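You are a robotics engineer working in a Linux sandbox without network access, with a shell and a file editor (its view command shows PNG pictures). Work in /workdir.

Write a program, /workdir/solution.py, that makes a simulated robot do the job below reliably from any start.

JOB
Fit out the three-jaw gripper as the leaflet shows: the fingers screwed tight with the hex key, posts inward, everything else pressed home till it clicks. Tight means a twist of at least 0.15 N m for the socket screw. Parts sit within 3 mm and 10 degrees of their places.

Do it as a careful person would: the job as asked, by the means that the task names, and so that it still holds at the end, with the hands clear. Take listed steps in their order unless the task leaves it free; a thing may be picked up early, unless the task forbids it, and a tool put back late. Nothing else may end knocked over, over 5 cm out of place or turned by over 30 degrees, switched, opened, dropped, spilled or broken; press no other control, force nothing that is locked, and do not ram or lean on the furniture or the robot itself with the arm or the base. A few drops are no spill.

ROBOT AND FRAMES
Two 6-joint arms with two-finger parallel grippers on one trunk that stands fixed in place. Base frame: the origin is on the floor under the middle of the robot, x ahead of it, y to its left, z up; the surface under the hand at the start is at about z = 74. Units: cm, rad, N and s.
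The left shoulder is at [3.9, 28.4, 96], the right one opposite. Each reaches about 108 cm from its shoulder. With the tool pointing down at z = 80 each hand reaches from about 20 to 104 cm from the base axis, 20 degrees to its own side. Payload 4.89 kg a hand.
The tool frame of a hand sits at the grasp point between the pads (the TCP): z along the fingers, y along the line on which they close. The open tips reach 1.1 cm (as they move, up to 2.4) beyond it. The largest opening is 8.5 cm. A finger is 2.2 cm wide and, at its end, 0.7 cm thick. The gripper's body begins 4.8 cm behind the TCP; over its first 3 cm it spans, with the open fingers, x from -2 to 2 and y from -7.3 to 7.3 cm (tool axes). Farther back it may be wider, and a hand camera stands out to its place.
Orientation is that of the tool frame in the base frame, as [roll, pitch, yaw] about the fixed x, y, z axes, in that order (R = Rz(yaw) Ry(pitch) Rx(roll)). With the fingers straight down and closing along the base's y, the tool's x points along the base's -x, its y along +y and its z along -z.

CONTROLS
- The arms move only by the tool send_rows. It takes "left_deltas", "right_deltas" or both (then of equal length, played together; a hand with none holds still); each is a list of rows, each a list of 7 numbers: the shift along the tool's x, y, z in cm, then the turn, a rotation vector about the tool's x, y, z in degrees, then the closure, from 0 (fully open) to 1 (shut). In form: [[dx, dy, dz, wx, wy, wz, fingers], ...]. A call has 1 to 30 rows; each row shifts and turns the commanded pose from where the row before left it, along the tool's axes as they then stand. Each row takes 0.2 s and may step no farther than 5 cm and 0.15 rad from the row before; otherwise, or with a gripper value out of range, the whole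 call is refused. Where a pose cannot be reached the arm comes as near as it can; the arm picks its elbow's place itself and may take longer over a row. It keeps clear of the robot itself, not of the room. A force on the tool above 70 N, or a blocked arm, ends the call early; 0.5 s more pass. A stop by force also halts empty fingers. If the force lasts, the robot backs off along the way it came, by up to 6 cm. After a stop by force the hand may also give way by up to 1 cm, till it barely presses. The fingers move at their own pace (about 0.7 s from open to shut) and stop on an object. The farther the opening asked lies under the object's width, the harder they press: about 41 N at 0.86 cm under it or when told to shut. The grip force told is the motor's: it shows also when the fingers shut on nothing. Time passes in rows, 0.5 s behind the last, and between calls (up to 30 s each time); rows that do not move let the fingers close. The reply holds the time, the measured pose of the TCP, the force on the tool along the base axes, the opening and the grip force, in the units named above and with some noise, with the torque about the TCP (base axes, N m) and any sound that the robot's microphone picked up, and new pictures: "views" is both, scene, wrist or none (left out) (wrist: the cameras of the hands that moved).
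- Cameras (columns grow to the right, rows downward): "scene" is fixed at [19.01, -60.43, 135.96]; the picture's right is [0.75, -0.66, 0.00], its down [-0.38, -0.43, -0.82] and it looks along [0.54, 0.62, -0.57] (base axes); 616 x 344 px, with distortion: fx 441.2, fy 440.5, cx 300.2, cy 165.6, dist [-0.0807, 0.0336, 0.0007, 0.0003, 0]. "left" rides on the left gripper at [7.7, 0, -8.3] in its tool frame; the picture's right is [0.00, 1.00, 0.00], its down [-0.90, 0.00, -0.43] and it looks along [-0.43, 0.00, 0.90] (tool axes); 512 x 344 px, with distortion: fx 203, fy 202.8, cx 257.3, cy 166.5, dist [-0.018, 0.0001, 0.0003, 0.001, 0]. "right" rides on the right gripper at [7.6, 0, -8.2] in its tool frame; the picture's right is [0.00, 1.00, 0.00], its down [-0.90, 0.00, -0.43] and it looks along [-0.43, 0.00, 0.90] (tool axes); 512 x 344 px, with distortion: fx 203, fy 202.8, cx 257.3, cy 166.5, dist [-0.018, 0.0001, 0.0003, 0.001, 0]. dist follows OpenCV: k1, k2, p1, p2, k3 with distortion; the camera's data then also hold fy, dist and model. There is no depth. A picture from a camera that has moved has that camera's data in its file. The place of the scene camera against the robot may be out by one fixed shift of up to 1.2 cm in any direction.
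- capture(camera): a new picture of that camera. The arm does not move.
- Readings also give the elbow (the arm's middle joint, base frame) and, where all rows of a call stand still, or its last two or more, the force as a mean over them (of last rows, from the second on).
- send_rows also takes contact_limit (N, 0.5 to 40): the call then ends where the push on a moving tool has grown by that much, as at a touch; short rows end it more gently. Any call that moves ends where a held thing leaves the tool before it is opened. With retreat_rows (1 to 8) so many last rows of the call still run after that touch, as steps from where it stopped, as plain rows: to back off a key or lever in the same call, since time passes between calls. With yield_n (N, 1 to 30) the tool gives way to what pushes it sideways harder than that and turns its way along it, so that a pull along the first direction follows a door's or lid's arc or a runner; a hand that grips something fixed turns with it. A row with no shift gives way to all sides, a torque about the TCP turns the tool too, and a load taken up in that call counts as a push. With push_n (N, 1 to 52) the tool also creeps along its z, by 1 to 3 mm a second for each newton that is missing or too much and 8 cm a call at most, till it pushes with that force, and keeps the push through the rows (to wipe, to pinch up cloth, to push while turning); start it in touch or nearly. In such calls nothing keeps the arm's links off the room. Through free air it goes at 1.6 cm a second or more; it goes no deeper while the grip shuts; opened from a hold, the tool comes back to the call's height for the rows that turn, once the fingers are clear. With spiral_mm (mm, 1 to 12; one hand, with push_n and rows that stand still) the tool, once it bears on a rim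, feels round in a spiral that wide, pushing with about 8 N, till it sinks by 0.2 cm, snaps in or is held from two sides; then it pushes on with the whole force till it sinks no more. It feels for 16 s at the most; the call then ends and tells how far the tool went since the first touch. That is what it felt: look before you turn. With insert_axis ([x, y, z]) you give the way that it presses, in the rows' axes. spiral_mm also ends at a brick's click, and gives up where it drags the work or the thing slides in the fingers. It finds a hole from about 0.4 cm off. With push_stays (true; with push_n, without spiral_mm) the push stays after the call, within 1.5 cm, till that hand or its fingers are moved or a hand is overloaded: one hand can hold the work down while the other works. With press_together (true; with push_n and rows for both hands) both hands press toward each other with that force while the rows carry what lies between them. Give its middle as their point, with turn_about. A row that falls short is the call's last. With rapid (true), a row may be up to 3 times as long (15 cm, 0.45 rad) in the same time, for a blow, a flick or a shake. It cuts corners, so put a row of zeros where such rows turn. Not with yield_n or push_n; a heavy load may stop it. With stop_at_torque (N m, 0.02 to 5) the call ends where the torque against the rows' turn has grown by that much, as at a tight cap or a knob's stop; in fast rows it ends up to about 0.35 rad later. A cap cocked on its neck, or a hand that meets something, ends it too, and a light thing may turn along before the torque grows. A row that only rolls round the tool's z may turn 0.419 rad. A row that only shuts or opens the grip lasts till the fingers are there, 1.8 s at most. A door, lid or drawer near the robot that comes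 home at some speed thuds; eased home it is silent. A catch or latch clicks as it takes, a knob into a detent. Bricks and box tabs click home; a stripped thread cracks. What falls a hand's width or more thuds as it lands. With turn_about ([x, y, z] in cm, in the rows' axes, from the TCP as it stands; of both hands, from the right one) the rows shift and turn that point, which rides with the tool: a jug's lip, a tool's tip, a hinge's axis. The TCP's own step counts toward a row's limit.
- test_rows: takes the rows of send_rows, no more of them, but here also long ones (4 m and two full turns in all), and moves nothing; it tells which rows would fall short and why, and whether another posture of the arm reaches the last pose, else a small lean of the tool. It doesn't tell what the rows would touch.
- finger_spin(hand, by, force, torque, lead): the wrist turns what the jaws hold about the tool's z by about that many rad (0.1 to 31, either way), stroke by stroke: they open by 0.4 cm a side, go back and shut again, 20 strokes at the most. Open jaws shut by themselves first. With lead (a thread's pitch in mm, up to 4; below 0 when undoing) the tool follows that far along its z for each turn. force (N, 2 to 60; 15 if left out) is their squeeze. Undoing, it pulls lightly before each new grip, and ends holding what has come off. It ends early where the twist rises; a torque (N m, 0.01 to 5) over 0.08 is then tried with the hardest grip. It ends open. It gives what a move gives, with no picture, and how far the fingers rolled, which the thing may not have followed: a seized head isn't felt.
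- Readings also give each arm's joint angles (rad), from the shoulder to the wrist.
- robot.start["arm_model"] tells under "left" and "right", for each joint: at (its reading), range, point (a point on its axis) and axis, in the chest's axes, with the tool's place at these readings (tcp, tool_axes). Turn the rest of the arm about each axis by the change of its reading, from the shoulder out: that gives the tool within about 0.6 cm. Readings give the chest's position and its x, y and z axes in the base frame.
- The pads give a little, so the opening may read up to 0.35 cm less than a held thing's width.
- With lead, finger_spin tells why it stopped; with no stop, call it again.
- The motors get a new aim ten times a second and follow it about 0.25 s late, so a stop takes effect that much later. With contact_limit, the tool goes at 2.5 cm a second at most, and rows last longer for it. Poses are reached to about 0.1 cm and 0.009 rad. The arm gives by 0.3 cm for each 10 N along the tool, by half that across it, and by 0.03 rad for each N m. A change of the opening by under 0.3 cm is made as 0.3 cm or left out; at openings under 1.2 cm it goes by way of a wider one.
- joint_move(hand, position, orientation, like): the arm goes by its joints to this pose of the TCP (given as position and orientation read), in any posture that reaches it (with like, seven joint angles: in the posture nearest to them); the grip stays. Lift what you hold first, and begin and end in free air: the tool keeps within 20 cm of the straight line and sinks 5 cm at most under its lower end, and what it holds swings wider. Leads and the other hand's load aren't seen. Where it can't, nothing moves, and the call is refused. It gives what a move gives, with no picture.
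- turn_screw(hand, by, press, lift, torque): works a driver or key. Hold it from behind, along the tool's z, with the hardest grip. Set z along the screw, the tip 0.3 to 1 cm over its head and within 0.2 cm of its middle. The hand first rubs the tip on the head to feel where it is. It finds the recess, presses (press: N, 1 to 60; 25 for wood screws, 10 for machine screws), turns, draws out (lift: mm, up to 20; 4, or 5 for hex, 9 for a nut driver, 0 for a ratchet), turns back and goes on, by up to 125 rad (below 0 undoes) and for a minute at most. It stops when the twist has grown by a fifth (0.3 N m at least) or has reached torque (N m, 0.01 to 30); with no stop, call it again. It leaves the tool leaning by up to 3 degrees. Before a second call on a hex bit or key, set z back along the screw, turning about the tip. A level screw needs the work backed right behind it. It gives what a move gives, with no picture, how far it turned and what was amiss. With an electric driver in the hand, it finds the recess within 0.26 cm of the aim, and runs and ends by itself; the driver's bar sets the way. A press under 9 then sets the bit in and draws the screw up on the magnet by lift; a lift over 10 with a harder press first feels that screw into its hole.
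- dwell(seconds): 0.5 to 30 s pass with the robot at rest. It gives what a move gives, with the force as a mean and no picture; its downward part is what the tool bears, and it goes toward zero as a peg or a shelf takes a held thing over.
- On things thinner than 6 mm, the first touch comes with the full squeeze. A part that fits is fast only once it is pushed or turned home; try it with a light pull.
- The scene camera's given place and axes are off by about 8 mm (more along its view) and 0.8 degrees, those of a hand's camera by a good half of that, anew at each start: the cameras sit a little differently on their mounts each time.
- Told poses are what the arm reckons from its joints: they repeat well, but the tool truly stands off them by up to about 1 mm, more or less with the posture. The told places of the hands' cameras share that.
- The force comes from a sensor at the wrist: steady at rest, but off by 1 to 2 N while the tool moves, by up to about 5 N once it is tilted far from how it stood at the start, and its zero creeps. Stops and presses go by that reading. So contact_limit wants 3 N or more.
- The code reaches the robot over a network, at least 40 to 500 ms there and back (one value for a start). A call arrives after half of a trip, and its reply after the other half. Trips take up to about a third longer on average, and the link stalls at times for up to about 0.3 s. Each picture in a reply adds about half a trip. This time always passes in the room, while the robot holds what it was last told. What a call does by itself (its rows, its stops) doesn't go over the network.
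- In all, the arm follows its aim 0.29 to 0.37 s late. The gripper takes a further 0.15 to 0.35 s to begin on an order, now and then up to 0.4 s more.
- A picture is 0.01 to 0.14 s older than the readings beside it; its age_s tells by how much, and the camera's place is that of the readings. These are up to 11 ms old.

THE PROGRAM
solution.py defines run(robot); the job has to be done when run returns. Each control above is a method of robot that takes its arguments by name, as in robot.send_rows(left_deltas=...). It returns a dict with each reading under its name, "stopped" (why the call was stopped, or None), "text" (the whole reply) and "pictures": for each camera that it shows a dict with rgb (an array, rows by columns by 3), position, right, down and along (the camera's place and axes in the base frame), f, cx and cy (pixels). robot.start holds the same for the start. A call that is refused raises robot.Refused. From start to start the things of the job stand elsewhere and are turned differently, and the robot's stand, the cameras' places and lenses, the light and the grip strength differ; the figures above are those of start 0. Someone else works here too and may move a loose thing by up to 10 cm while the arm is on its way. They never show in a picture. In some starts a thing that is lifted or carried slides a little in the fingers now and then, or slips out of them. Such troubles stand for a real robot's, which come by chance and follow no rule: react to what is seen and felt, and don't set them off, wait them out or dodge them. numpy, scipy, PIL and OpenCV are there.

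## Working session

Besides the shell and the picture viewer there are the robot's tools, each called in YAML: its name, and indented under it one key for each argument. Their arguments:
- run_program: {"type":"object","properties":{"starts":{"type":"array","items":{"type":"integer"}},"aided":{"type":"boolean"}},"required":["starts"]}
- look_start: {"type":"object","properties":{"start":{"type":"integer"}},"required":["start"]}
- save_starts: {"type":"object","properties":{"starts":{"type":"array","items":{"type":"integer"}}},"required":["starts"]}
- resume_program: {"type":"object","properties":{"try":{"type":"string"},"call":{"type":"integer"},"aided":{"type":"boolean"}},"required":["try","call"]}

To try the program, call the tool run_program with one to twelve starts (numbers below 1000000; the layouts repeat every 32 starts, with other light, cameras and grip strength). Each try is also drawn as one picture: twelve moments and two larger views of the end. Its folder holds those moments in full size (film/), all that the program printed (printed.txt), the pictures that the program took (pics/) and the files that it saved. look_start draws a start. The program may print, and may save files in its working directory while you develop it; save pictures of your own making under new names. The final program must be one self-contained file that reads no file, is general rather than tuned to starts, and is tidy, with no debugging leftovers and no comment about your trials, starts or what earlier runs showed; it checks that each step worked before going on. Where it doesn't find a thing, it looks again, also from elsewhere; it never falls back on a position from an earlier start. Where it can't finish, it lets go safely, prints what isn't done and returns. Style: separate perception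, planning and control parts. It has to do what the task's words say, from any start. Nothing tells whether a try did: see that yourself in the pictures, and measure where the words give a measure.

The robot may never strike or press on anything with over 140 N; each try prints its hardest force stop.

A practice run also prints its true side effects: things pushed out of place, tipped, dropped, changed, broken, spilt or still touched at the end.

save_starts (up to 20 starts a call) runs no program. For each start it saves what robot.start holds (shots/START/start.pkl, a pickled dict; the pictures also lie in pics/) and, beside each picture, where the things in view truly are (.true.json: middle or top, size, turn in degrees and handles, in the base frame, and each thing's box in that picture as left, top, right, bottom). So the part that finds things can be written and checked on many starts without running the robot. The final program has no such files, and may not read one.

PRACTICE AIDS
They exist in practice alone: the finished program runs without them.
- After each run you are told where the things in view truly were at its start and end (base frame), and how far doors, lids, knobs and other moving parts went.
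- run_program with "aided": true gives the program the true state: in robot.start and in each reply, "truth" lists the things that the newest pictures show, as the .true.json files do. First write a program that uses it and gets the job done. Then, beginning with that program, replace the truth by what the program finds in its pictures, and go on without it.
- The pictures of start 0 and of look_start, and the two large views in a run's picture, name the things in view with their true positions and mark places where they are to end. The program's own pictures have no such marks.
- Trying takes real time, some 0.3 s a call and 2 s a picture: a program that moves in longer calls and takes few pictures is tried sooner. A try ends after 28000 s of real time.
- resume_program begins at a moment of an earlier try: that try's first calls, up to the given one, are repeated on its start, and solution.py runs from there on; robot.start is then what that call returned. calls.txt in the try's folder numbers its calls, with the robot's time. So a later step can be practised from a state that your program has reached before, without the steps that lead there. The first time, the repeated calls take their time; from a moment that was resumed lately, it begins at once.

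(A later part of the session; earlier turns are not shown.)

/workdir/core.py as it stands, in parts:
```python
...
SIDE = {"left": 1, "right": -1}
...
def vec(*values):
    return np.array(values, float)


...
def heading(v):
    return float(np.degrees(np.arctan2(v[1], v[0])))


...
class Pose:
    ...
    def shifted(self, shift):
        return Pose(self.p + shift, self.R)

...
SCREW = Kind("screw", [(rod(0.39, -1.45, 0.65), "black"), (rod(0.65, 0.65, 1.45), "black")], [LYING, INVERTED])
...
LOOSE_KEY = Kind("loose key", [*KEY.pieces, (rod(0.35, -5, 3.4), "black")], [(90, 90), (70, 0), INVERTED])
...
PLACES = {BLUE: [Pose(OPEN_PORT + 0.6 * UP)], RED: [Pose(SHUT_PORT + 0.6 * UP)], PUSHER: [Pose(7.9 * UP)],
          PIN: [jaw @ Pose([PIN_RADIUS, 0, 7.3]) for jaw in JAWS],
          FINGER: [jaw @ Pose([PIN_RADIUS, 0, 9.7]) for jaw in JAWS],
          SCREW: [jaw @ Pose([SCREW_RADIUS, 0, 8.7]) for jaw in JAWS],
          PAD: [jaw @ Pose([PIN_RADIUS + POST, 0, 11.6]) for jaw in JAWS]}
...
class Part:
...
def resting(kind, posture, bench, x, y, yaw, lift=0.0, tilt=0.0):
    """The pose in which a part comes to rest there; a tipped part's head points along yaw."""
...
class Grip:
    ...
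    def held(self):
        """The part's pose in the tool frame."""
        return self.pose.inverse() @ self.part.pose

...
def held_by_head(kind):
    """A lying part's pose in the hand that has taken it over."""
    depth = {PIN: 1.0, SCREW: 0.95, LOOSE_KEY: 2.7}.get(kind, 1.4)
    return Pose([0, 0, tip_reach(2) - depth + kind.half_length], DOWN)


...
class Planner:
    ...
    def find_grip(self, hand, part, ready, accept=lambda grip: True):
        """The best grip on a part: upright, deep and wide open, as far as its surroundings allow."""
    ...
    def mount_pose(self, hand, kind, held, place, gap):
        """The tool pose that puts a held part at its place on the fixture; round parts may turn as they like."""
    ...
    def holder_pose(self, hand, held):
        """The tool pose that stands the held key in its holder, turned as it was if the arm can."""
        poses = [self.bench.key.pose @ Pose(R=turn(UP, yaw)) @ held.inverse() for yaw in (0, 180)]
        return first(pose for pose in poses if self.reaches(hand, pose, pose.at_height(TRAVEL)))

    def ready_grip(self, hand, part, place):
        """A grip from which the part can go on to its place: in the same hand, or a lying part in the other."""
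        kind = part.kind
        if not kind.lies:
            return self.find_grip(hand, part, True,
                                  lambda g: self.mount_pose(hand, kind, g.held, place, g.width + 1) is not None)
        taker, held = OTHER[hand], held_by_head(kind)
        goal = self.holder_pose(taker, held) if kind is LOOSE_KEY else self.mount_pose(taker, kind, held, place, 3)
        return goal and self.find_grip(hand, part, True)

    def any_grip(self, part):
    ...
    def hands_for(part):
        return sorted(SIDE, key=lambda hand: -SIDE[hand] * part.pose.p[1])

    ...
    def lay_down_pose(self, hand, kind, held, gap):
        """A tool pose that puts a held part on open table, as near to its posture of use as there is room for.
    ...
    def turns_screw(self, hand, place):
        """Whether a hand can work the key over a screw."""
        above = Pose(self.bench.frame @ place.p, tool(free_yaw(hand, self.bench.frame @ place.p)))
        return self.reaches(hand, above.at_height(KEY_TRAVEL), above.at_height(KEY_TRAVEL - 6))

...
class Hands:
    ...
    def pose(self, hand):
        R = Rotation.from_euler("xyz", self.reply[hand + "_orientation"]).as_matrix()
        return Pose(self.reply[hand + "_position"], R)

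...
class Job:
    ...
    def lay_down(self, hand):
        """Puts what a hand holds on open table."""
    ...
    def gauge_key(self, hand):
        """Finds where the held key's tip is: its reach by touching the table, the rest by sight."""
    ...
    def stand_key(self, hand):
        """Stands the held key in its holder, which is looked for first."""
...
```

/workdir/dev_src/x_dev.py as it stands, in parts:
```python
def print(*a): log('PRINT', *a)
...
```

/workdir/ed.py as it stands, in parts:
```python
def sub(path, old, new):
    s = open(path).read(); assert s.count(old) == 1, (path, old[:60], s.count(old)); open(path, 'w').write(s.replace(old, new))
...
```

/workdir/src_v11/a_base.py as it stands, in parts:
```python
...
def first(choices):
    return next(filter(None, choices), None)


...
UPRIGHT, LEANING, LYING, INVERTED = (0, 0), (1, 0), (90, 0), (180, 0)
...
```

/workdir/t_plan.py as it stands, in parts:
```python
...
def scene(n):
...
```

```bash
cd /workdir; sed -n 1,330p src/e_job.py
```

```text
# ======================================================================
# The job
# ======================================================================

TIGHT = 0.25            # N m, with a margin over the twist that is asked for
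SCREW_TRAVEL = 0.8      # from where a screw rests to where it is home
STROKE = 0.1            # how far a screw sinks in one stroke of the wrist
RECESS = 0.5            # how far the key goes into a screw's head
KEY_REACH = 10.3        # the key is gripped anew once its tip has slid this far beyond the TCP


class Job:
    """The leaflet's steps, each made of looking, planning, moving and checking."""

    def __init__(self, robot):
        self.robot, self.hands = robot, Hands(robot)
        self.first_poses = dict(self.hands.aim)
        self.bench = self.planner = None
        self.troubles, self.upset = (Failed, robot.Refused, ValueError, cv2.error), False
        self.held = {}          # hand: the kind of part in it, and that part's pose in the tool frame
        self.missed = []        # where a close look did not show a part that was thought to be there
        self.squared = False    # whether the fingers have been set straight since the last trouble

    # ---- Looking

    def survey(self, hub, round_=0):
        """Both hands look over their halves of the table, from other places in each round."""
        stations = [((-14, 34, 0, -10), (5, 34, 0, 0), (5, 14, 0, 0), (-14, 14, 0, -10)),
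                    ((-6, 30, 70, 0), (10, 32, 40, 0), (8, 20, 60, 0), (-12, 20, 60, 0))][round_ % 2]
        views = []
        for hand in SIDE:
            self.hands.opening[hand] = FULL_GAP
        for x, y, yaw, pitch in stations:
            views += self.hands.look({hand: self.hands.way_to(hand, Pose(
                [max(hub[0] + x, 36), np.clip(hub[1] + side * y, -42, 40), 95], tool(side * yaw, pitch)))
                for hand, side in SIDE.items()})
        return views

    def circle(self, hand, hub, height):
        """One hand looks at the fixture from four sides."""
        self.make_way(hand)
        views = []
        for yaw in (90, 0, -90, -179):
            pose = Pose([*hub[:2], height], tool(yaw * SIDE[hand]))
            views += self.hands.look({hand: [pose] if views else self.hands.way_to(hand, pose)})
        return views

    def locate_fixture(self):
        """Finds the fixture from high up and confirms it from lower down; gives its rough pose and those views."""
        hands = self.hands
        fixture = find_fixture(hands.views() + hands.look({hand: hands.way_to(hand, LOOKOUT[hand]) for hand in SIDE}))
        for _ in range(2):
            overview = self.survey(fixture.p)
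            before, fixture = fixture, find_fixture(overview[4:])
            if norm(fixture.p - before.p) < 5:
                return fixture, overview
        raise Failed("the fixture was not made out")

    def get_bearings(self):
        """Finds the fixture, fits both cameras to it, and finds the parts."""
        fixture, overview = self.locate_fixture()
        fixtures, views = {}, list(overview)
        for hand in SIDE:
            close = self.circle(hand, fixture.p, 86.5)
            fixtures[hand] = calibrate(close + [view for view in overview[4:] if view.hand == hand], fixture)
            views += close
        self.bench = Bench(fixtures, overview)
        if not self.take_stock(views):
            self.take_stock(views + self.survey(fixture.p, 1))
        if self.bench.key is None:
            raise Failed("the key is not to be seen")
        self.planner = Planner(self.bench, self.robot.start)

    def take_stock(self, views):
        """Finds the loose parts; tells whether all of them showed beyond doubt."""
        bench, looks = self.bench, [Look(view, self.bench) for view in views]
        bench.parts = find_parts(looks, bench, {KEY: 1, LOOSE_KEY: int(bench.disturbed)})
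        if bench.loose(KEY):
            bench.key = bench.loose(KEY)[0]
        elif bench.key:
            self.find_holder(looks)
        bench.parts += find_parts(looks, bench, bench.wanting())
        return not any(bench.wanting().values())

    def look_aloft(self, views):
        """Looks on top of the gripper's body for what is wanting; a find there ousts fainter ones on the table."""
        bench, upper = self.bench, self.bench.upper_level()
        for part in find_parts([Look(view, upper) for view in views], upper, bench.wanting()):
            doubtful = [other for other in bench.loose(part.kind) if not other.certain]
            if all(other.quality < part.quality for other in doubtful):
                bench.parts = [part] + [other for other in bench.parts if other not in doubtful]

    def look_among(self, views):
        """Looks for what is wanting beside other parts, since things that touch spoil each other's outlines.

        With a faint find left out its neighbour may show plainly, and then the other way round."""
        bench = self.bench

        def plain_finds(looks, faint):
            return [part for part in find_parts(looks, bench, bench.wanting(), faint) if part.plain and part.certain]

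        while any(bench.wanting().values()):
            looks = [Look(view, bench) for view in views]
            for look, part in itertools.product(looks, bench.parts):
                look.hide(part)
            finds = plain_finds(looks, True) or plain_finds(looks, False)
            if not finds:
                return
            bench.parts += finds

    def find_holder(self, looks):
        """Follows the key's empty holder if it has been moved."""
        place = self.bench.key.pose
        holder = first(find_parts(looks, self.bench, {HOLDER: 1}))
        if holder and 0.6 < norm((holder.pose.p - place.p)[:2]) < 12:
            place.p[:2] = holder.pose.p[:2]

    def search(self):
        """Looks for all the loose parts anew, and from more places if some do not show."""
        hub = self.bench.frame.p
        views = self.survey(hub) + self.circle("left", hub, 90.5)
        if not self.take_stock(views):
            views += self.survey(hub, 1)
            if not self.take_stock(views):
                self.look_aloft(views)
                self.look_among(views)

    def sight(self, part, hand, pose):
        """Looks at a part from a pose and corrects its place; tells whether it was where it was thought to be."""
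        bench, kind = self.bench.level_of(part), part.kind
        self.make_way(hand)
        look = Look(self.hands.look({hand: self.hands.way_to(hand, pose)})[0], bench)
        for other in bench.parts:
            if other is not part:
                look.hide(other)
        earlier = part.looks if kind.lies and bench.near_fixture(part.pose.p, 1.5) else []
        found = fit_posture(kind, part.posture, part.pose.p, 0, [look, *earlier], bench)
        rate(found, found.looks)
        if not found.plain:
            found = first(find_parts([look], bench, {kind: 1}))
        if found is None:
            found_again = kind is not KEY and part.certain and any(norm(p - part.pose.p) < 0.6 for p in self.missed)
            if found_again or bench.near_fixture(part.pose.p, 1):
                return True     # it shows poorly from here, or the fixture hides it
            self.missed.append(part.pose.p)
            bench.parts.remove(part)
            raise Failed(f"the {kind.name} is not where it was seen")
        way = UP if kind.is_round else X
        if kind in (KEY, PIN, PAD) and (found.pose.R @ way) @ (part.pose.R @ way) < 0:
            found.reverse()
        if kind is PAD and bench.disturbed:
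            find_bore(found)
        same = norm(found.pose.p - part.pose.p) < 0.6 and (found.pose.R @ way) @ (part.pose.R @ way) > 0.94
        part.pose, part.quality, part.posture, part.looks = found.pose, found.quality, found.posture, found.looks
        return same

    # ---- Handling

    def is_parked(self, hand):
        return is_near(self.hands.aim[hand], PARK[hand], 1, 5)

    def make_way(self, hand):
        other = OTHER[hand]
        if not self.is_parked(other):
            self.hands.go({other: self.hands.way_to(other, PARK[other])})

    def carry_over(self, hand, goal):
        points = load_points(self.hands.gap(hand), *self.held[hand])
        self.hands.go({hand: self.planner.low_way(hand, self.hands.aim[hand], goal, points)})
        self.check_hold(hand)

    def carry(self, hand, goal):
        """Carries a load to a pose in free air; the last of the way down goes by feel, in case it hangs low."""
        self.carry_over(hand, goal)
        if not is_near(self.hands.aim[hand], goal, 0.25, 2) and self.hands.touch(hand, goal, 6, 0.5) > 0.3:
            raise Failed(f"the {self.held[hand][0].name} met something on its way down")
        self.check_hold(hand)

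    def look_from(self, hand, pose):
        """What a loaded hand sees from a pose."""
        self.carry(hand, pose)
        return self.hands.look({hand: [pose]})[0]

    def grasp(self, part, plan):
        """Takes a part with the grip that a plan gives, after a close look; None if the plan gives none."""
        for _ in range(3):
            grip = plan(part)
            if grip is None:
                return None
            self.hands.opening[grip.hand] = grip.opening
            if self.sight(part, grip.hand, grip.hover):
                break
        grip = plan(part)
        if grip is not None:
            self.close_on(grip)
        return grip

    def close_on(self, grip):
        """Goes down to a part, to the very table for a thin one, takes it and lifts it."""
        hands, hand, kind = self.hands, grip.hand, grip.part.kind
        failed = [] if kind is KEY else self.planner.failed
        self.make_way(hand)
        failed.append(grip.pose)    # until the fingers have closed on the part
        hands.opening[hand] = grip.opening
        hands.go({hand: hands.way_to(hand, grip.hover) + [grip.pose.ahead(-5)]})
        beyond = 0.35 if kind in (PIN, SCREW) else 0
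        short = hands.touch(hand, grip.pose.ahead(beyond), 4, 0.35)
        if short > beyond + 0.3:
            self.give_up_grip(grip, f"something is in the way of the {kind.name}")
        if short:
            hands.back_off(hand, 0.08)
        gap = hands.set_gap(hand, 0)
        if not (abs(gap - grip.width) < 0.45 if grip.ready else gap > 0.4):
            self.give_up_grip(grip, f"the fingers did not close on the {kind.name}")
        failed.pop()
        self.bench.parts.remove(grip.part)
        self.held[hand] = LOOSE_KEY if kind is KEY else kind, grip.held
        hands.go({hand: [self.planner.lift_off(grip, load_points(gap, *self.held[hand]))]}, step=2)
        self.check_hold(hand)

    def give_up_grip(self, grip, reason):
        self.hands.set_gap(grip.hand, grip.opening)
        self.hands.go({grip.hand: [grip.hover]})
        raise Failed(reason)

    def check_hold(self, hand):
        """Makes sure that a hand still has its part, and by the same place."""
        hands, (kind, held) = self.hands, self.held[hand]
        if not hands.holds(hand):
            del self.held[hand]
            raise Failed(f"the {kind.name} slipped from the fingers")
        if abs(hands.gap(hand) - hands.gripped[hand]) > 0.3:
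            hands.gripped[hand] = hands.gap(hand)
            self.held[hand] = kind, held.shifted(-3.5 * hands.aim[hand].R[2])
            raise Failed(f"the {kind.name} slid down in the fingers")

    def lay_down(self, hand):
        """Puts what a hand holds on open table."""
        hands, (kind, held) = self.hands, self.held[hand]
        gap = min(hands.gap(hand) + 1.2, FULL_GAP)
        pose = self.planner.lay_down_pose(hand, kind, held, gap)
        self.make_way(hand)
        self.carry_over(hand, pose.shifted(2 * UP))
        hands.touch(hand, pose.at_height(TABLE), 4, 0.3)
        self.check_hold(hand)
        lying = hands.pose(hand) @ held
        hands.move({hand: [hands.aim[hand].shifted(0.05 * UP)]})
        hands.set_gap(hand, gap)
        del self.held[hand]
        hands.back_off(hand, 6)
        posture = kind.postures[int(kind.tipped(lying.R[2]) > 60)]
        yaw = heading(lying.R[:, 2 if posture[0] else 0])
        self.bench.parts.append(Part(kind, resting(kind, posture, self.bench, *lying.p[:2], yaw), 1.0, posture))

    def nudge(self, part):
        """Pushes a part away from what hems it in; tells whether there was a way to."""
        stroke = self.planner.find_nudge(part)
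        if stroke is None:
            return False
        hands, (hand, start, end) = self.hands, stroke
        self.planner.failed.append(start)
        self.make_way(hand)
        hands.opening[hand] = 0
        hands.go({hand: hands.way_to(hand, start.ahead(-8)) + [start.ahead(-5)]})
        if hands.touch(hand, start, 4, 0.35) < 0.3:
            hands.touch(hand, end, 6, 0.3)
        hands.back_off(hand, 8)
        return True

    def make_room(self, part):
        """Moves a part's nearest neighbour away; tells whether there was one to move."""
        def distance(other):
            return norm(other.pose.p - part.pose.p)

        others = [other for other in self.bench.parts if other is not part and other.kind in PLACES]
        neighbour = first(other for other in sorted(others, key=distance)
                          if distance(other) < 9 and self.planner.any_grip(other))
        if neighbour and (grip := self.grasp(neighbour, self.planner.any_grip)):
            self.lay_down(grip.hand)
        return neighbour is not None

    def relocate(self, part):
        """Moves a part to open table. One that cannot be gripped, or was missed twice, is nudged instead."""
        misses = sum(norm(pose.p - part.pose.p) < 5 for pose in self.planner.failed)
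        if misses % 3 != 2 and (grip := self.grasp(part, self.planner.any_grip)):
            self.lay_down(grip.hand)
            if part.usable:
                return
        elif not (self.nudge(part) or self.make_room(part)):
            self.planner.failed.append(part.pose)
            raise Failed(f"there is no room to grip the {part.kind.name}")
        self.bench.disturbed = True
        self.search()

    def hand_over(self, giver):
        """The other hand takes a lying part by its head, so that it points along the fingers."""
        hands, taker, (kind, held) = self.hands, OTHER[giver], self.held[giver]
        giving, taking = self.planner.meeting(giver, kind, held)
        width = 2 * kind.radius(kind.half_length)
        hands.opening[taker] = width + 1.8
        self.carry(giver, giving)
        hands.go({taker: hands.way_to(taker, taking.ahead(-10)) + [taking.ahead(-10), taking.ahead(-3)]})
        blocked = hands.touch(taker, taking, 5, 0.4) > 0.3
        if blocked or abs(hands.set_gap(taker, 0) - width) > 0.35:
            hands.set_gap(taker, width + 1.8)
            hands.go({taker: [taking.ahead(-10)]})
            raise Failed(f"the {kind.name} could not be handed over")
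        hands.set_gap(giver, hands.gap(giver) + 1.6)
        del self.held[giver]
        self.held[taker] = kind, held_by_head(kind)
        back = giving.ahead(-10)
        hands.go({giver: [giving.ahead(-4).shifted(taking.R[:, 2]), back, back.at_height(TRAVEL), PARK[giver]]})
        self.check_hold(taker)
        return taker

    def fetch(self, kind, place=None):
        """Gets a part of this kind into a hand, ready to be mounted; tells which hand."""
        def plan(part):
            if kind is SCREW and self.bench.near_fixture(part.pose.p, 1):
                return None     # which end is the head does not show against the dark plate
            return first(self.planner.ready_grip(hand, part, place) for hand in self.planner.hands_for(part))

        for _ in range(7):
            parts = self.bench.loose(kind)
            if not parts:
                raise Failed(f"no {kind.name} is to be seen")
            part = first(part for part in parts if part.aloft) or first(filter(plan, parts))
            if part is None or part.aloft:
```

```bash
cd /workdir; sed -n 440,680p src/e_job.py; tail -32 runs/047_start324/calls.txt | cut -c1-200
```

```text
            raise Failed("a finger has been knocked out of line")

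    def mount_screw(self, place):
        """A finger can swing round its pin until it has its screw, so the fingers without one are seen to first."""
        if not self.squared:
            unscrewed = PLACES[FINGER][PLACES[SCREW].index(place):]
            for finger in unscrewed:
                if not self.bench.mounted_at(finger):
                    self.mount(FINGER, finger)
            for finger in unscrewed:
                self.square_finger(finger)
            self.squared = True
        self.mount(SCREW, place)

    # ---- Screwing

    def key_hand(self):
        """The hand that holds the key, if any; a key that lies about is picked up."""
        if self.bench.loose(LOOSE_KEY):
            self.gauge_key(self.fetch(LOOSE_KEY))
        return first(self.held)

    def take_key(self, place):
        """Gets the key, well held, into a hand that can turn this screw; tells which hand."""
        hand = self.key_hand()
        if hand and self.planner.turns_screw(hand, place) and (self.held[hand][1] @ KEY_TIP)[2] < KEY_REACH:
            return hand
        self.put_key_back()
        grip = self.grasp(self.bench.key, lambda key: self.planner.key_grip(key, place))
        if grip is None:
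            raise Failed("the key cannot be taken")
        self.gauge_key(grip.hand)
        return grip.hand

    def gauge_key(self, hand):
        """Finds where the held key's tip is: its reach by touching the table, the rest by sight."""
        hands, held = self.hands, self.held[hand][1]
        tip = held @ KEY_TIP
        pose = self.planner.gauge_pose(hand, tip[2])
        view = self.look_from(hand, pose.shifted(3 * UP))
        if not hands.touch(hand, pose.shifted(-4 * UP), 4, 0.17):
            raise Failed("the key does not reach the table")
        tip[2] = hands.pose(hand).p[2] - TABLE + 0.05
        seen = find_key_tip(view, tip[2])
        self.held[hand] = LOOSE_KEY, held.shifted((tip if seen is None else seen) - held @ KEY_TIP)
        hands.back_off(hand, 3)

    def draw_tight(self, hand, tip, zero):
        """Turns on in small steps until the screw holds the twist, then eases off; tells whether it did."""
        hands = self.hands
        for _ in range(10):
            hands.roll(hand, 3, tip, pace=1.5)
            if hands.twist(hand) - zero > TIGHT:
                hands.roll(hand, -6, tip, pace=2)
                return True
        return False

    def drive(self, hand, place):
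        """Turns a screw in strokes, lifting the key and going back by whole flats, until it is tight.

        It breaks off where the key stops biting or slides far out of the fingers. Tells whether the screw
        got tight, and how far the key seems to have slid."""
        hands, tip = self.hands, self.held[hand][1] @ KEY_TIP
        head = self.bench.fixtures[hand] @ place @ (UP * SCREW.half_length)
        farthest, end = free_yaw(hand, head) + vec(166, -142)
        home = -RECESS - SCREW_TRAVEL
        yaw, due, slid, idle = farthest, -RECESS, 0.0, 0

        def over(lift):
            return Pose(head + lift * UP, tool(yaw)) @ Pose(-tip)

        def height():
            return (hands.pose(hand) @ tip - head)[2]

        self.carry(hand, over(1.5))
        zero = hands.twist(hand)
        for stroke in range(16):
            hands.touch(hand, over(home - 0.5), 4, 0.17)
            before = height()
            if stroke == idle == 1:
                hands.push(hand, 7, spiral_mm=3)
                head[:2] = (hands.pose(hand) @ tip)[:2]
            if height() < home - 0.2:
                break
            stopped = hands.roll(hand, yaw - end, tip, push_n=4, stop_at_torque=0.1)
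            self.check_hold(hand)
            if stopped and self.draw_tight(hand, tip, zero):
                return height() > home - 0.2, height() - home
            idle = 0 if before - height() > 0.6 * STROKE else idle + 1
            due = max(home, min(height(), due - (0 if idle else STROKE)))
            slid = height() - due
            if idle == 2 or not idle and tip[2] + slid > KEY_REACH:
                break
            lift = height() + 1.4
            hands.back_off(hand, 1.5)
            lean, yaw = lean_and_yaw(hand, hands.aim[hand])
            yaw = farthest - (farthest - yaw - 5) % 60
            hands.go({hand: [Pose(hands.aim[hand].p, turn(lean) @ tool(yaw)), over(lift)]})
            self.check_hold(hand)
        return False, slid

    def tighten(self, place):
        """Drives a screw home, gauging the key anew whenever it may have shifted in the fingers."""
        for _ in range(8):
            hand = self.take_key(place)
            tight, slid = self.drive(hand, place)
            self.hands.back_off(hand, 3)
            self.held[hand] = LOOSE_KEY, self.held[hand][1].shifted(max(slid, 0) * UP)
            if slid > 0.15 or not tight:
                self.gauge_key(hand)
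            if tight:
                return
        raise Failed("the screw does not get tight")

    def is_home(self, place):
        """Feels with the fingertips whether a screw's head is down on its finger."""
        hand, pose = self.go_over(SCREW, [held_by_head(SCREW)], place, 2.5)
        return self.press_home(hand, SCREW, place.shifted(-SCREW_TRAVEL * UP), pose.R) < 0.2

    def check_screw(self, place):
        for _ in range(3):
            self.put_key_back()
            if self.is_home(place):
                return
            self.tighten(place)
        raise Failed("the screw does not go home")

    def stand_key(self, hand):
        """Stands the held key in its holder, which is looked for first."""
        hands, bench, held = self.hands, self.bench, self.held[hand][1]
        home = self.planner.holder_pose(hand, held)
        if home is None:
            raise Failed("the key's holder is out of reach")
        before = bench.key.pose.p.copy()
        self.find_holder([Look(self.look_from(hand, home @ Pose([-7, 0, -6.5])), bench)])
        home = home.shifted(bench.key.pose.p - before)

        def is_in():
            return hands.pose(hand).p[2] - home.p[2] < 2.2

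        self.carry(hand, home.shifted(5.5 * UP))
        hands.touch(hand, home.shifted(-0.2 * UP), 7, 0.25)
        if not is_in():
            hands.push(hand, 8, spiral_mm=6)
        self.check_hold(hand)
        if not is_in():
            raise Failed("the key did not go into its holder")
        hands.set_gap(hand, 3.5)
        del self.held[hand]
        bench.parts.append(bench.key)
        hands.back_off(hand, 8)
        self.sight(bench.key, hand, hands.aim[hand])

    def put_key_back(self):
        if hand := self.key_hand():
            self.stand_key(hand)
        if not self.bench.loose(KEY):
            raise Failed("the key is not to be seen")

    # ---- The whole

    def clear_round_fixture(self):
        """Moves the parts away that would be out of reach once the earlier ones are mounted."""
        bench = self.bench
        for _ in range(10):
            near = [part for part in bench.parts if clearance(TOWER, bench.frame.local(part.pose.p)) < 5]
            part = first(part for part in near
                         if part.kind in PLACES and (part.aloft or not self.planner.stays_in_reach(part)))
            if part is None:
                return
            self.relocate(part)

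    def park(self):
        for hand in SIDE:
            self.make_way(hand)

    def withdraw(self):
        """Takes the hands back to where they began."""
        self.park()
        self.hands.go({hand: self.hands.way_to(hand, pose) for hand, pose in self.first_poses.items()})

    def recover(self):
        """Draws the hands back and puts down what they hold."""
        for hand in SIDE:
            if not self.is_parked(hand):
                self.hands.back_off(hand, 3)
        for hand in list(self.held):
            with suppress(Failed):
                self.check_hold(hand)
        for hand, (kind, held) in list(self.held.items()):
            if kind is LOOSE_KEY and held.R[2, 2] < -0.9:
                self.gauge_key(hand)
                self.stand_key(hand)
            else:
                self.lay_down(hand)

    def attempt(self, step, *arguments, tries=15):
        """Does a step; after a failure it tidies up, looks everything over and tries again."""
        for _ in range(tries):
            try:
                if self.upset:
                    self.recover()
                    if self.planner:
                        self.bench.disturbed = True
                        self.search()
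                    self.upset = False
                step(*arguments)
                return True
            except self.troubles as trouble:
                print(f"Trouble: {trouble}")
                self.upset, self.squared = True, False
        return False

    def let_go(self):
        """Leaves the work with empty hands; what cannot be put away is set down where it is."""
        hands = self.hands
        with suppress(*self.troubles):
            self.recover()
        with suppress(*self.troubles):
            for hand in list(self.held):
                hands.touch(hand, hands.aim[hand].at_height(TABLE), 4, 0.4)
                hands.set_gap(hand, min(hands.gap(hand) + 1.5, FULL_GAP))
                hands.back_off(hand, 8)
            self.park()

    def steps(self):
        """What there is to do, in the leaflet's order; each as its name, a method and its arguments."""
        def mounting(*kinds):
            return [(f"mount {kind.name} {i + 1}", self.mount, kind, place)
                    for kind in kinds for i, place in enumerate(PLACES[kind])]

        def each_screw(verb, method):
            return [(f"{verb} screw {i + 1}", method, place) for i, place in enumerate(PLACES[SCREW])]

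        return [*mounting(BLUE, RED, PUSHER, PIN, FINGER), *each_screw("mount", self.mount_screw),
                *each_screw("tighten", self.tighten), ("put the key back", self.put_key_back),
                *each_screw("check", self.check_screw), *mounting(PAD), ("draw the hands back", self.withdraw)]

    def work(self):
        """Does the job as far as it can; gives the names of the steps that are left."""
        left = self.steps()
724 1855.5 s send_rows
725 1856.8 s send_rows
726 1861.5 s send_rows
727 1862.6 s send_rows
728 1863.7 s send_rows
729 1865.2 s send_rows
730 1867.1 s send_rows
731 1868.4 s send_rows
732 1873.2 s send_rows
733 1874.3 s send_rows
734 1875.3 s send_rows
735 1876.9 s send_rows
736 1878.8 s send_rows
737 1880.1 s send_rows
738 1884.9 s send_rows
739 1886.0 s send_rows
740 1887.1 s send_rows
741 1888.6 s send_rows
742 1890.5 s send_rows
743 1891.8 s send_rows
744 1896.5 s send_rows
745 1897.6 s send_rows
746 1898.7 s send_rows
747 1900.2 s send_rows
748 1902.1 s send_rows
749 1903.3 s send_rows
750 1908.0 s send_rows
751 1909.1 s send_rows
752 1911.6 s send_rows
753 1912.9 s send_rows
754 1914.8 s send_rows
755 1917.1 s send_rows
```

View /workdir/runs/047_start324/film.png

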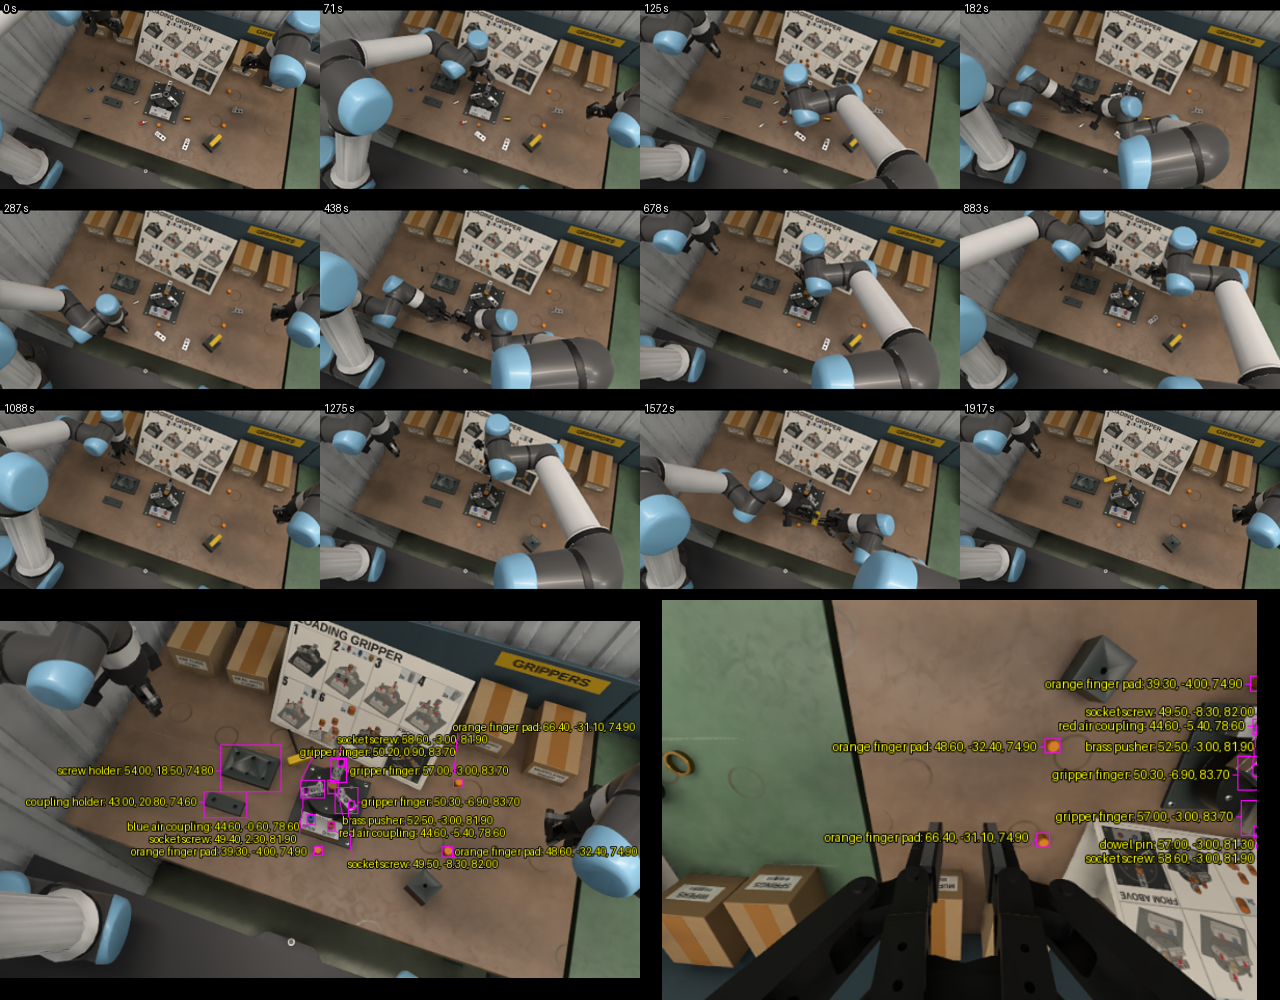

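```bash
cd /workdir; ls -ld --time-style=full-iso runs/046* runs/047* | awk '{print $7,$9}' | sort | sed -n '1p;12,13p;$p'; ls -l --time-style=full-iso /tmp/solution_v11.py | awk '{print $7}'; sed -n 1,40p t_plan.py; grep -n "def reaches" -A14 src/c_plan.py; grep -n "def lay_down_pose" -A28 src/c_plan.py; grep -n "def turns_screw" -A10 src/c_plan.py; grep -n "def key_grip" -A14 src/c_plan.py;  grep -n "def held_by_head" -A8 src/*.py; sed -n 330,345p src/e_job.py
```

```text
07:00:05.655316292 runs/046_start7
07:33:26.515378156 runs/047_start290
07:33:44.183378702 runs/047_start327
07:45:44.459400972 runs/047_start341
07:01:19.385263532
from dev import *
from multiprocessing import Pool
ALL=pickle.load(open('allp.pkl','rb')); HUB=pickle.load(open('hubs.pkl','rb'))
LEAF=pickle.load(open('leaf.pkl','rb'))
DET=pickle.load(open('det.pkl','rb'))
def scene(n):
    B=Bench.__new__(Bench); h=HUB[n]; h=vec(47.5+5*round((h[0]-47.5)/5),2+5*round((h[1]-2)/5),74)
    B.frame=Pose(h); B.fixtures={k:B.frame for k in SIDE}; B.front,B.back,B.left,B.right=-26.5,25,59.5,-60.5; B.mounted=[]; B.parts=[]; B.disturbed=False; B.aloft=False
    slab = box(0, 33, -21.5, 21.5, -0.8, 0.3).placed(Pose(R=turn(Y, -55)))
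    B.leaflet=placed([slab, box(-0.2, 20, -22, 22, 0, 0.6)], B.frame@Pose([15,0,0]))
    if n in LEAF: B.leaflet=[Solid(Pose(p,R),h) for p,R,h in LEAF[n]]
    for name,L in ALL.items():
        k=kind_of({'name':name})
        for t in L if k else []:
            if t[0]!=n: continue
            if k.lies:
                p=resting(k,LYING,B,t[1],t[2],t[4]+180)
                if abs(p.p[2]-t[3])>0.15 or abs(t[5]-90)>15: p=Pose(t[1:4],turn(UP,t[4]+180)@turn(Y,t[5]))
            else: p=Pose(t[1:4],turn(UP,t[4]))
            B.parts.append(Part(k,p,0.5,k.postures[0]))
    if not B.loose(KEY):
        sol=[q for p in B.parts for q in p.solids]
        c=[B.frame@vec(x,y,1) for x in range(-18,6,2) for y in range(-38,-24,2)]
        c=max(c,key=lambda p:clearance(sol,p)); B.parts.append(Part(KEY,Pose(c+4.5*UP,turn(UP,n*40)),0.5))
    B.key=B.loose(KEY)[0]
    return B,Planner(B,pickle.load(open(f'shots/{n}/start.pkl','rb')))
def ways(P,hand,a,b,gap,kind,held):
    w=P.low_way(hand,a,b,load_points(gap,kind,held)); bad=sum(P.arms[hand].spine(q) is None for q in w)
    return [(q@held).p[2]-TABLE for q in w],bad
def one(n):
    B,P=scene(n); t0=time.time(); out=[]; H=[]; M=[]
    for p in list(B.parts):
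        if clearance(TOWER,B.frame.local(p.pose.p))<5:
            if P.stays_in_reach(p): continue
            g=P.any_grip(p); d=f'{p.kind.name[:3]}@{B.frame.local(p.pose.p).round(1)[:2]}'
            B.parts.remove(p)
            if g is None: out.append('EARLY '+d+f' yaw{heading(p.axis):.0f} NO GRIP'); continue
            q=P.lay_down_pose(g.hand,p.kind,g.held,g.opening); l=q@g.held; B.parts.append(Part(p.kind,resting(p.kind,p.posture,B,*l.p[:2],heading(l.R[:,2*p.kind.lies])),.5,p.posture))
            out.append('early '+d+f' lean{np.degrees(np.arccos(-g.pose.R[2,2])):.0f} w{g.width:.1f}+{g.opening-g.width:.1f}')
    for kind,places in PLACES.items():
234:    def reaches(self, hand, *poses):
235-        tall = [rod(7, 0, 12.6).placed(self.bench.frame), *self.bench.key.solids]
236-        for pose in poses:
237-            spine = self.arms[hand].spine(pose)
238-            if spine is None or clearance(self.bench.room(), spine).min() < 7 or clearance(tall, spine[:-3]).min() < 6:
239-                return False
240-            if norm(spine[:, None] - self.parked[OTHER[hand]]).min() < 20:
241-                return False
242-        return True
243-
244-    def nearby(self, point, but=None):
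245-        """The obstacles that a hand at this point could meet, the nearest first."""
246-        solids = [(s.distance(point), s) for s in self.bench.obstacles(but)]
247-        return [s for distance, s in sorted(solids, key=lambda pair: pair[0]) if distance < 28]
248-
397:    def lay_down_pose(self, hand, kind, held, gap):
398-        """A tool pose that puts a held part on open table, as near to its posture of use as there is room for.
399-
400-        After a grip has failed, another spot and another turn are chosen."""
401-        lean, _ = lean_to_lay(kind, held.R)
402-        yaws = np.roll([0, 45, 90, -45, 135, -90], -len(self.failed))
403-        for share, spot, yaw in itertools.product((1, 0.85, 0.7, 0.5, 0), self.open_spots(hand, 7), yaws):
404-            turned = Pose(R=tool(free_yaw(hand, spot) + yaw * SIDE[hand], *share * lean))
405-            points = turned @ load_points(gap, kind, held)
406-            pose = turned.shifted(spot - vec(*(turned @ held.p)[:2], points[:, 2].min()))
407-            obstacles, way_out = self.nearby(spot), [pose.shifted(0.5 * UP), pose.ahead(-6)]
408-            if (clearance(obstacles, points + pose.p + UP).min() > 0.8 and self.reaches(hand, *way_out)
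409-                    and all(self.has_room(step, gap, obstacles, 0.6) for step in way_out)):
410-                return pose
411-        raise Failed(f"there is no room to lay the {kind.name} down")
412-
413-    def meeting(self, giver, kind, held):
414-        """The poses of both hands, leaning toward each other, at which one takes the part's head from the other.
415-
416-        They meet as low as there is room for, and well inside the table's edge."""
417-        taker, head, bench = OTHER[giver], kind.half_length * UP, self.bench
418-        taking = Pose(R=turn(X, -45 * SIDE[taker]) @ tool())
419-        R = min((turn(X, -45 * SIDE[giver]) @ tool(yaw) for yaw in (90, -90)),
420-                key=lambda R: R @ held.R[:, 2] @ taking.R[:, 2])
421-        giving = Pose(R=turn(swing(R @ held.R[:, 2], -taking.R[:, 2])) @ R)
422-        giving, taking = (pose.shifted(-(pose @ own @ head)) for pose, own in
423-                          ((giving, held), (taking, held_by_head(kind))))
424-        empty = [pose.ahead(-back) @ load_points(3.5) for pose in (giving, taking) for back in (0, 5, 10)]
425-        points = np.vstack([giving @ load_points(3.5, kind, held), *empty])
435:    def turns_screw(self, hand, place):
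436-        """Whether a hand can work the key over a screw."""
437-        above = Pose(self.bench.frame @ place.p, tool(free_yaw(hand, self.bench.frame @ place.p)))
438-        return self.reaches(hand, above.at_height(KEY_TRAVEL), above.at_height(KEY_TRAVEL - 6))
439-
440-    def gauge_pose(self, hand, length):
441-        """A tool pose at which the held key's tip stands on open table."""
442-        for spot in self.open_spots(hand, 4.5):
443-            pose = Pose(spot + length * UP, tool(free_yaw(hand, spot)))
444-            if self.has_room(pose, 2, self.nearby(spot), 0.6) and self.reaches(hand, pose):
445-                return pose
448:    def key_grip(self, key, place):
449-        """A grip on the key by a hand that can turn this screw, and as many of the others as may be."""
450-        hands = sorted(self.hands_for(key), key=lambda hand: -sum(self.turns_screw(hand, p) for p in PLACES[SCREW]))
451-        return first(self.find_grip(hand, key, True) for hand in hands if self.turns_screw(hand, place))
452-
453-    def stays_in_reach(self, part):
454-        """Whether a part could still be taken when all that comes before it is mounted."""
455-        bench, kinds = self.bench, list(PLACES)
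456-        mounted, parts = bench.mounted, bench.parts
457-        bench.mounted = [Part(kind, bench.frame @ place) for kind in kinds[:kinds.index(part.kind) + 1]
458-                         for place in PLACES[kind]]
459-        bench.parts = []
460-        grips = [self.find_grip(hand, part, True) for hand in SIDE]
461-        bench.mounted, bench.parts = mounted, parts
462-        return any(grips)
src/c_plan.py:120:def held_by_head(kind):
src/c_plan.py-121-    """A lying part's pose in the hand that has taken it over."""
src/c_plan.py-122-    depth = {PIN: 1.0, SCREW: 0.95, LOOSE_KEY: 2.7}.get(kind, 1.4)
src/c_plan.py-123-    return Pose([0, 0, tip_reach(2) - depth + kind.half_length], DOWN)
src/c_plan.py-124-
src/c_plan.py-125-
src/c_plan.py-126-BAR_HOLDS = [Pose([0, 0, 0.3], DOWN @ turn(UP, yaw)) for yaw in (0, 180)]   # a finger held across its middle
src/c_plan.py-127-SWING_GAP = 6.4         # an opening that takes in a mounted finger however it has swung round its pin
src/c_plan.py-128-
            if part is None or part.aloft:
                self.relocate(part or first(filter(self.planner.any_grip, parts)) or parts[0])
            elif grip := self.grasp(part, plan):
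                return self.hand_over(grip.hand) if kind.lies else grip.hand
        raise Failed(f"no good grip on a {kind.name} was found")

    # ---- Mounting

    def insert(self, hand, place):
        """Sets the held part into its place, feeling for it if need be, and lets go; gives the tool's pose there."""
        hands, (kind, held) = self.hands, self.held[hand]
        gap = hands.gap(hand) + 1.2
        home = self.planner.mount_pose(hand, kind, held, place, gap)
        if home is None:
            raise Failed(f"there is no room to mount the {kind.name}")
        entry = 1.45 if kind is PIN else 1.25
```

```bash
cd /workdir; export OMP_NUM_THREADS=1 OPENBLAS_NUM_THREADS=1; cat > t_hold.py <<'E'
from dev import *
src=open('t_plan.py').read().split('def ways')[0]; exec(src)
for n in range(32):
    try: B,P=scene(n)
    except Exception as e: print(n,e); continue
    h=held_by_head(LOOSE_KEY)
    row=lambda hand:''.join('Y' if P.holder_pose(hand,h.shifted(vec(dx,dy,dz))) is not None else '-' for dx,dy,dz in [(0,0,0),(0,0,-1),(0,0,1),(0,0,2),(.5,0,0),(-.5,0,0),(0,.5,0),(0,-.5,0)])
    print(n,B.key.pose.p.round(1),round(heading(B.key.pose.R[:,0])),'L',row('left'),'R',row('right'),[''.join('Y' if P.turns_screw(hd,p) else '-' for p in PLACES[SCREW]) for hd in SIDE])
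E
timeout 100 python3 t_hold.py; grep -n "def lean_to_lay" -A12 src/*.py
```

```text
0 [ 75.4 -26.2  79.5] -25 L -------- R YYYYYYYY ['YYY', 'YYY']
1 [ 55.  -37.5  79.5] 35 L -------- R YYYYYYYY ['YYY', 'YYY']
2 [ 41.5 -35.3  79.5] 3 L -------- R YYYYYYYY ['YYY', 'YYY']
3 [ 39.5 -36.   79.5] 120 L -------- R YYYYYYYY ['YYY', 'YYY']
4 [ 38.5 -28.9  79.5] -28 L -Y--YYYY R YYYYYYYY ['YYY', 'YYY']
5 [ 50.9 -29.9  79.5] 28 L -------- R YYYYYYYY ['YYY', 'YYY']
6 [ 34.5 -36.   79.5] -120 L -------- R YYYYYYYY ['YYY', 'YYY']
7 [ 29.5 -36.   79.5] -80 L -------- R -------- ['YYY', 'YYY']
8 [ 55.6 -25.1  79.5] -2 L YYYYYYYY R YYYYYYYY ['YYY', 'YYY']
9 [ 38.5 -37.7  79.5] -4 L -------- R YYYYYYYY ['YYY', 'YYY']
10 [ 44.5 -36.   79.5] 40 L -------- R YYYYYYYY ['YYY', 'YYY']
11 [ 51.5 -41.   79.5] 80 L -------- R YYYYYYYY ['YYY', 'YYY']
12 [ 65.2 -38.9  79.5] -32 L -------- R YYYYYYYY ['YYY', 'YYY']
13 [ 29.5 -41.   79.5] 160 L -------- R -------- ['YYY', 'YYY']
14 [ 39.5 -41.   79.5] -160 L -------- R YYYYYYYY ['YYY', 'YYY']
15 [ 58.9 -30.   79.5] -25 L -------Y R YYYYYYYY ['YYY', 'YYY']
16 [ 51.  -30.9  79.5] 26 L -------- R YYYYYYYY ['YYY', 'YYY']
17 [ 67.  -34.8  79.5] 18 L -------- R YYYYYYYY ['YYY', 'YYY']
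18 [ 62.6 -22.2  79.5] -4 L YYYYYYYY R YYYYYYYY ['YYY', '--Y']
19 [ 43.  -26.6  79.5] 34 L YYYYYYYY R YYYYYYYY ['YYY', 'YYY']
20 [ 34.5 -36.   79.5] 80 L -------- R YYYYYYYY ['YYY', 'YYY']
21 [ 50.4 -34.8  79.5] 18 L -------- R YYYYYYYY ['YYY', 'YYY']
22 [ 29.5 -30.   79.5] 160 L -------- R -------- ['YYY', 'YYY']
23 [ 56.7 -29.8  79.5] 17 L -------- R YYYYYYYY ['YYY', 'YYY']
24 [ 74.5 -41.   79.5] -120 L -------- R YYYYYYYY ['YYY', 'YYY']
25 [ 49.  -25.4  79.5] -3 L YYYYYYYY R YYYYYYYY ['YYY', 'YYY']
26 [ 67.5 -41.9  79.5] 5 L -------- R YYYYYYYY ['YYY', 'YYY']
27 [ 34.5 -41.   79.5] 0 L -------- R ----YY-- ['YYY', 'YYY']
28 [ 53.8 -33.6  79.5] 11 L -------- R YYYYYYYY ['YYY', 'YYY']
29 [ 40.7 -22.1  79.5] -9 L YYYYYYYY R YYYYYYYY ['YYY', 'YYY']
30 [ 48.  -28.4  79.5] -18 L -------- R YYYYYYYY ['YYY', 'YYY']
31 [ 34.5 -41.   79.5] 160 L -------- R ----Y--- ['YYY', 'YYY']
src/c_plan.py:165:def lean_to_lay(kind, held_turn):
src/c_plan.py-166-    """The pitch and roll that bring a held part nearest to its posture of use, and how far off that leaves it."""
src/c_plan.py-167-    off = kind.tipped(LAY_LEANS[:, 2] @ held_turn)
src/c_plan.py-168-    best = np.argmin(off + 0.2 * np.abs(LAY_ANGLES).sum(1))
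src/c_plan.py-169-    return LAY_ANGLES[best], off[best]
src/c_plan.py-170-
src/c_plan.py-171-
src/c_plan.py-172-def stances(hand, part, ready):
src/c_plan.py-173-    """Every way worth trying for the fingers to stand round a part, the cheapest first.
src/c_plan.py-174-
src/c_plan.py-175-    Each as: a cost, the pose of the point midway between the fingertips, the width, how far the tips may pass."""
src/c_plan.py-176-    kind = part.kind
src/c_plan.py-177-    rolls = (0,) if ready and not kind.lies else (0, 8, -8, 16, -16) + (() if ready else (26, -26))
```

```bash
cd /workdir; export OMP_NUM_THREADS=1 OPENBLAS_NUM_THREADS=1; cat > e12.py <<'E'
from ed import *
sub(P,'''    def ready_grip(self, hand, part, place):
''','''    def can_return_key(self, hand, held):
        """Whether a hand can stand the key in its holder; the farther hand also if the key shifts in its fingers."""
        nearer = hand == self.hands_for(self.bench.key)[0]
        shifts = np.zeros((1, 3)) if nearer else np.vstack([1.5 * np.eye(3), -1.5 * np.eye(3)])
        return all(self.holder_pose(hand, held.shifted(shift)) for shift in shifts)

    def ready_grip(self, hand, part, place):
''')
sub(P,'''        goal = self.holder_pose(taker, held) if kind is LOOSE_KEY else self.mount_pose(taker, kind, held, place, 3)
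        return goal and self.find_grip(hand, part, True)
''','''        fit = self.can_return_key(taker, held) if kind is LOOSE_KEY else self.mount_pose(taker, kind, held, place, 3)
        return self.find_grip(hand, part, True) if fit else None
''')
sub(J,'''                self.gauge_key(hand)
                self.stand_key(hand)
            else:
                self.lay_down(hand)
''','''                self.gauge_key(hand)
                if self.planner.holder_pose(hand, self.held[hand][1]):
                    self.stand_key(hand)
                    continue
            self.lay_down(hand)
''')
E
python3 e12.py && python3 build.py && diff -r src src_v11; cat > t_hold2.py <<'E'
from dev import *
src=open('t_plan.py').read().split('def ways')[0]; exec(src)
h=held_by_head(LOOSE_KEY)
for n in (0,4,8,15,18,19,25,29):
    B,P=scene(n); t=time.time()
    out=[P.can_return_key(hd,h) for hd in SIDE]; t=time.time()-t
    lay=[]
    for hd in SIDE:
        try:
            q=P.lay_down_pose(hd,LOOSE_KEY,h,3.2); l=q@h; lay.append((q.p.round(1),round(float(np.degrees(np.arccos(abs(l.R[2,2])))))))
        except Failed as e: lay.append(str(e))
    B.parts.remove(B.key); g=[]
    for y,yaw in itertools.product((-8,8),(0,90,180,270)):
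        k=Part(LOOSE_KEY,resting(LOOSE_KEY,LYING,B,B.frame.p[0]+14*0-16,B.frame.p[1]+y*2,yaw),.5,LYING); B.parts.append(k)
        r=first(P.ready_grip(hd,k,None) for hd in P.hands_for(k)); g.append(r.hand[0] if r else '-'); B.parts.remove(k)
    print(n,out,round(t,2),lay,''.join(g))
E
timeout 200 python3 t_hold2.py; grep -n "^def first" -A4 src/a_base.py
```

```text
diff -r src/c_plan.py src_v11/c_plan.py
370,375d369
<     def can_return_key(self, hand, held):
<         """Whether a hand can stand the key in its holder; the farther hand also if the key shifts in its fingers."""
<         nearer = hand == self.hands_for(self.bench.key)[0]
<         shifts = np.zeros((1, 3)) if nearer else np.vstack([1.5 * np.eye(3), -1.5 * np.eye(3)])
<         return all(self.holder_pose(hand, held.shifted(shift)) for shift in shifts)
< 
383,384c377,378
<         fit = self.can_return_key(taker, held) if kind is LOOSE_KEY else self.mount_pose(taker, kind, held, place, 3)
<         return self.find_grip(hand, part, True) if fit else None
---
>         goal = self.holder_pose(taker, held) if kind is LOOSE_KEY else self.mount_pose(taker, kind, held, place, 3)
>         return goal and self.find_grip(hand, part, True)
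diff -r src/e_job.py src_v11/e_job.py
632,635c632,634
<                 if self.planner.holder_pose(hand, self.held[hand][1]):
<                     self.stand_key(hand)
<                     continue
<             self.lay_down(hand)
---
>                 self.stand_key(hand)
>             else:
>                 self.lay_down(hand)
0 [False, True] 0.01 [(array([64.2, 12.9, 82.4]), 32), (array([ 60. , -15.6,  82.4]), 32)] --------
4 [False, True] 0.01 [(array([35.6, 14.2, 82.4]), 32), (array([ 47.7, -21.5,  82.4]), 32)] --------
8 [True, True] 0.02 [(array([49.4, 12.8, 82.4]), 32), (array([46. , 10.7, 82.4]), 32)] --------
15 [False, True] 0.0 [(array([35.5, 16.3, 82.4]), 32), (array([33.1, -3.5, 82.4]), 32)] --------
18 [True, True] 0.02 [(array([65.3, -5.3, 82.4]), 32), (array([63.2, -5.1, 82.4]), 32)] --------
19 [True, True] 0.02 [(array([36.2,  0.4, 82.4]), 32), (array([33. , -1. , 82.4]), 32)] --------
25 [True, True] 0.02 [(array([44.5, 12.8, 82.4]), 32), (array([33.1, -3.9, 82.4]), 32)] --------
29 [True, True] 0.02 [(array([ 52.2, -15.7,  82.4]), 32), (array([ 49.9, -15.1,  82.4]), 32)] --------
32:def first(choices):
33-    return next(filter(None, choices), None)
34-
35-
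36-def vec(*values):
```

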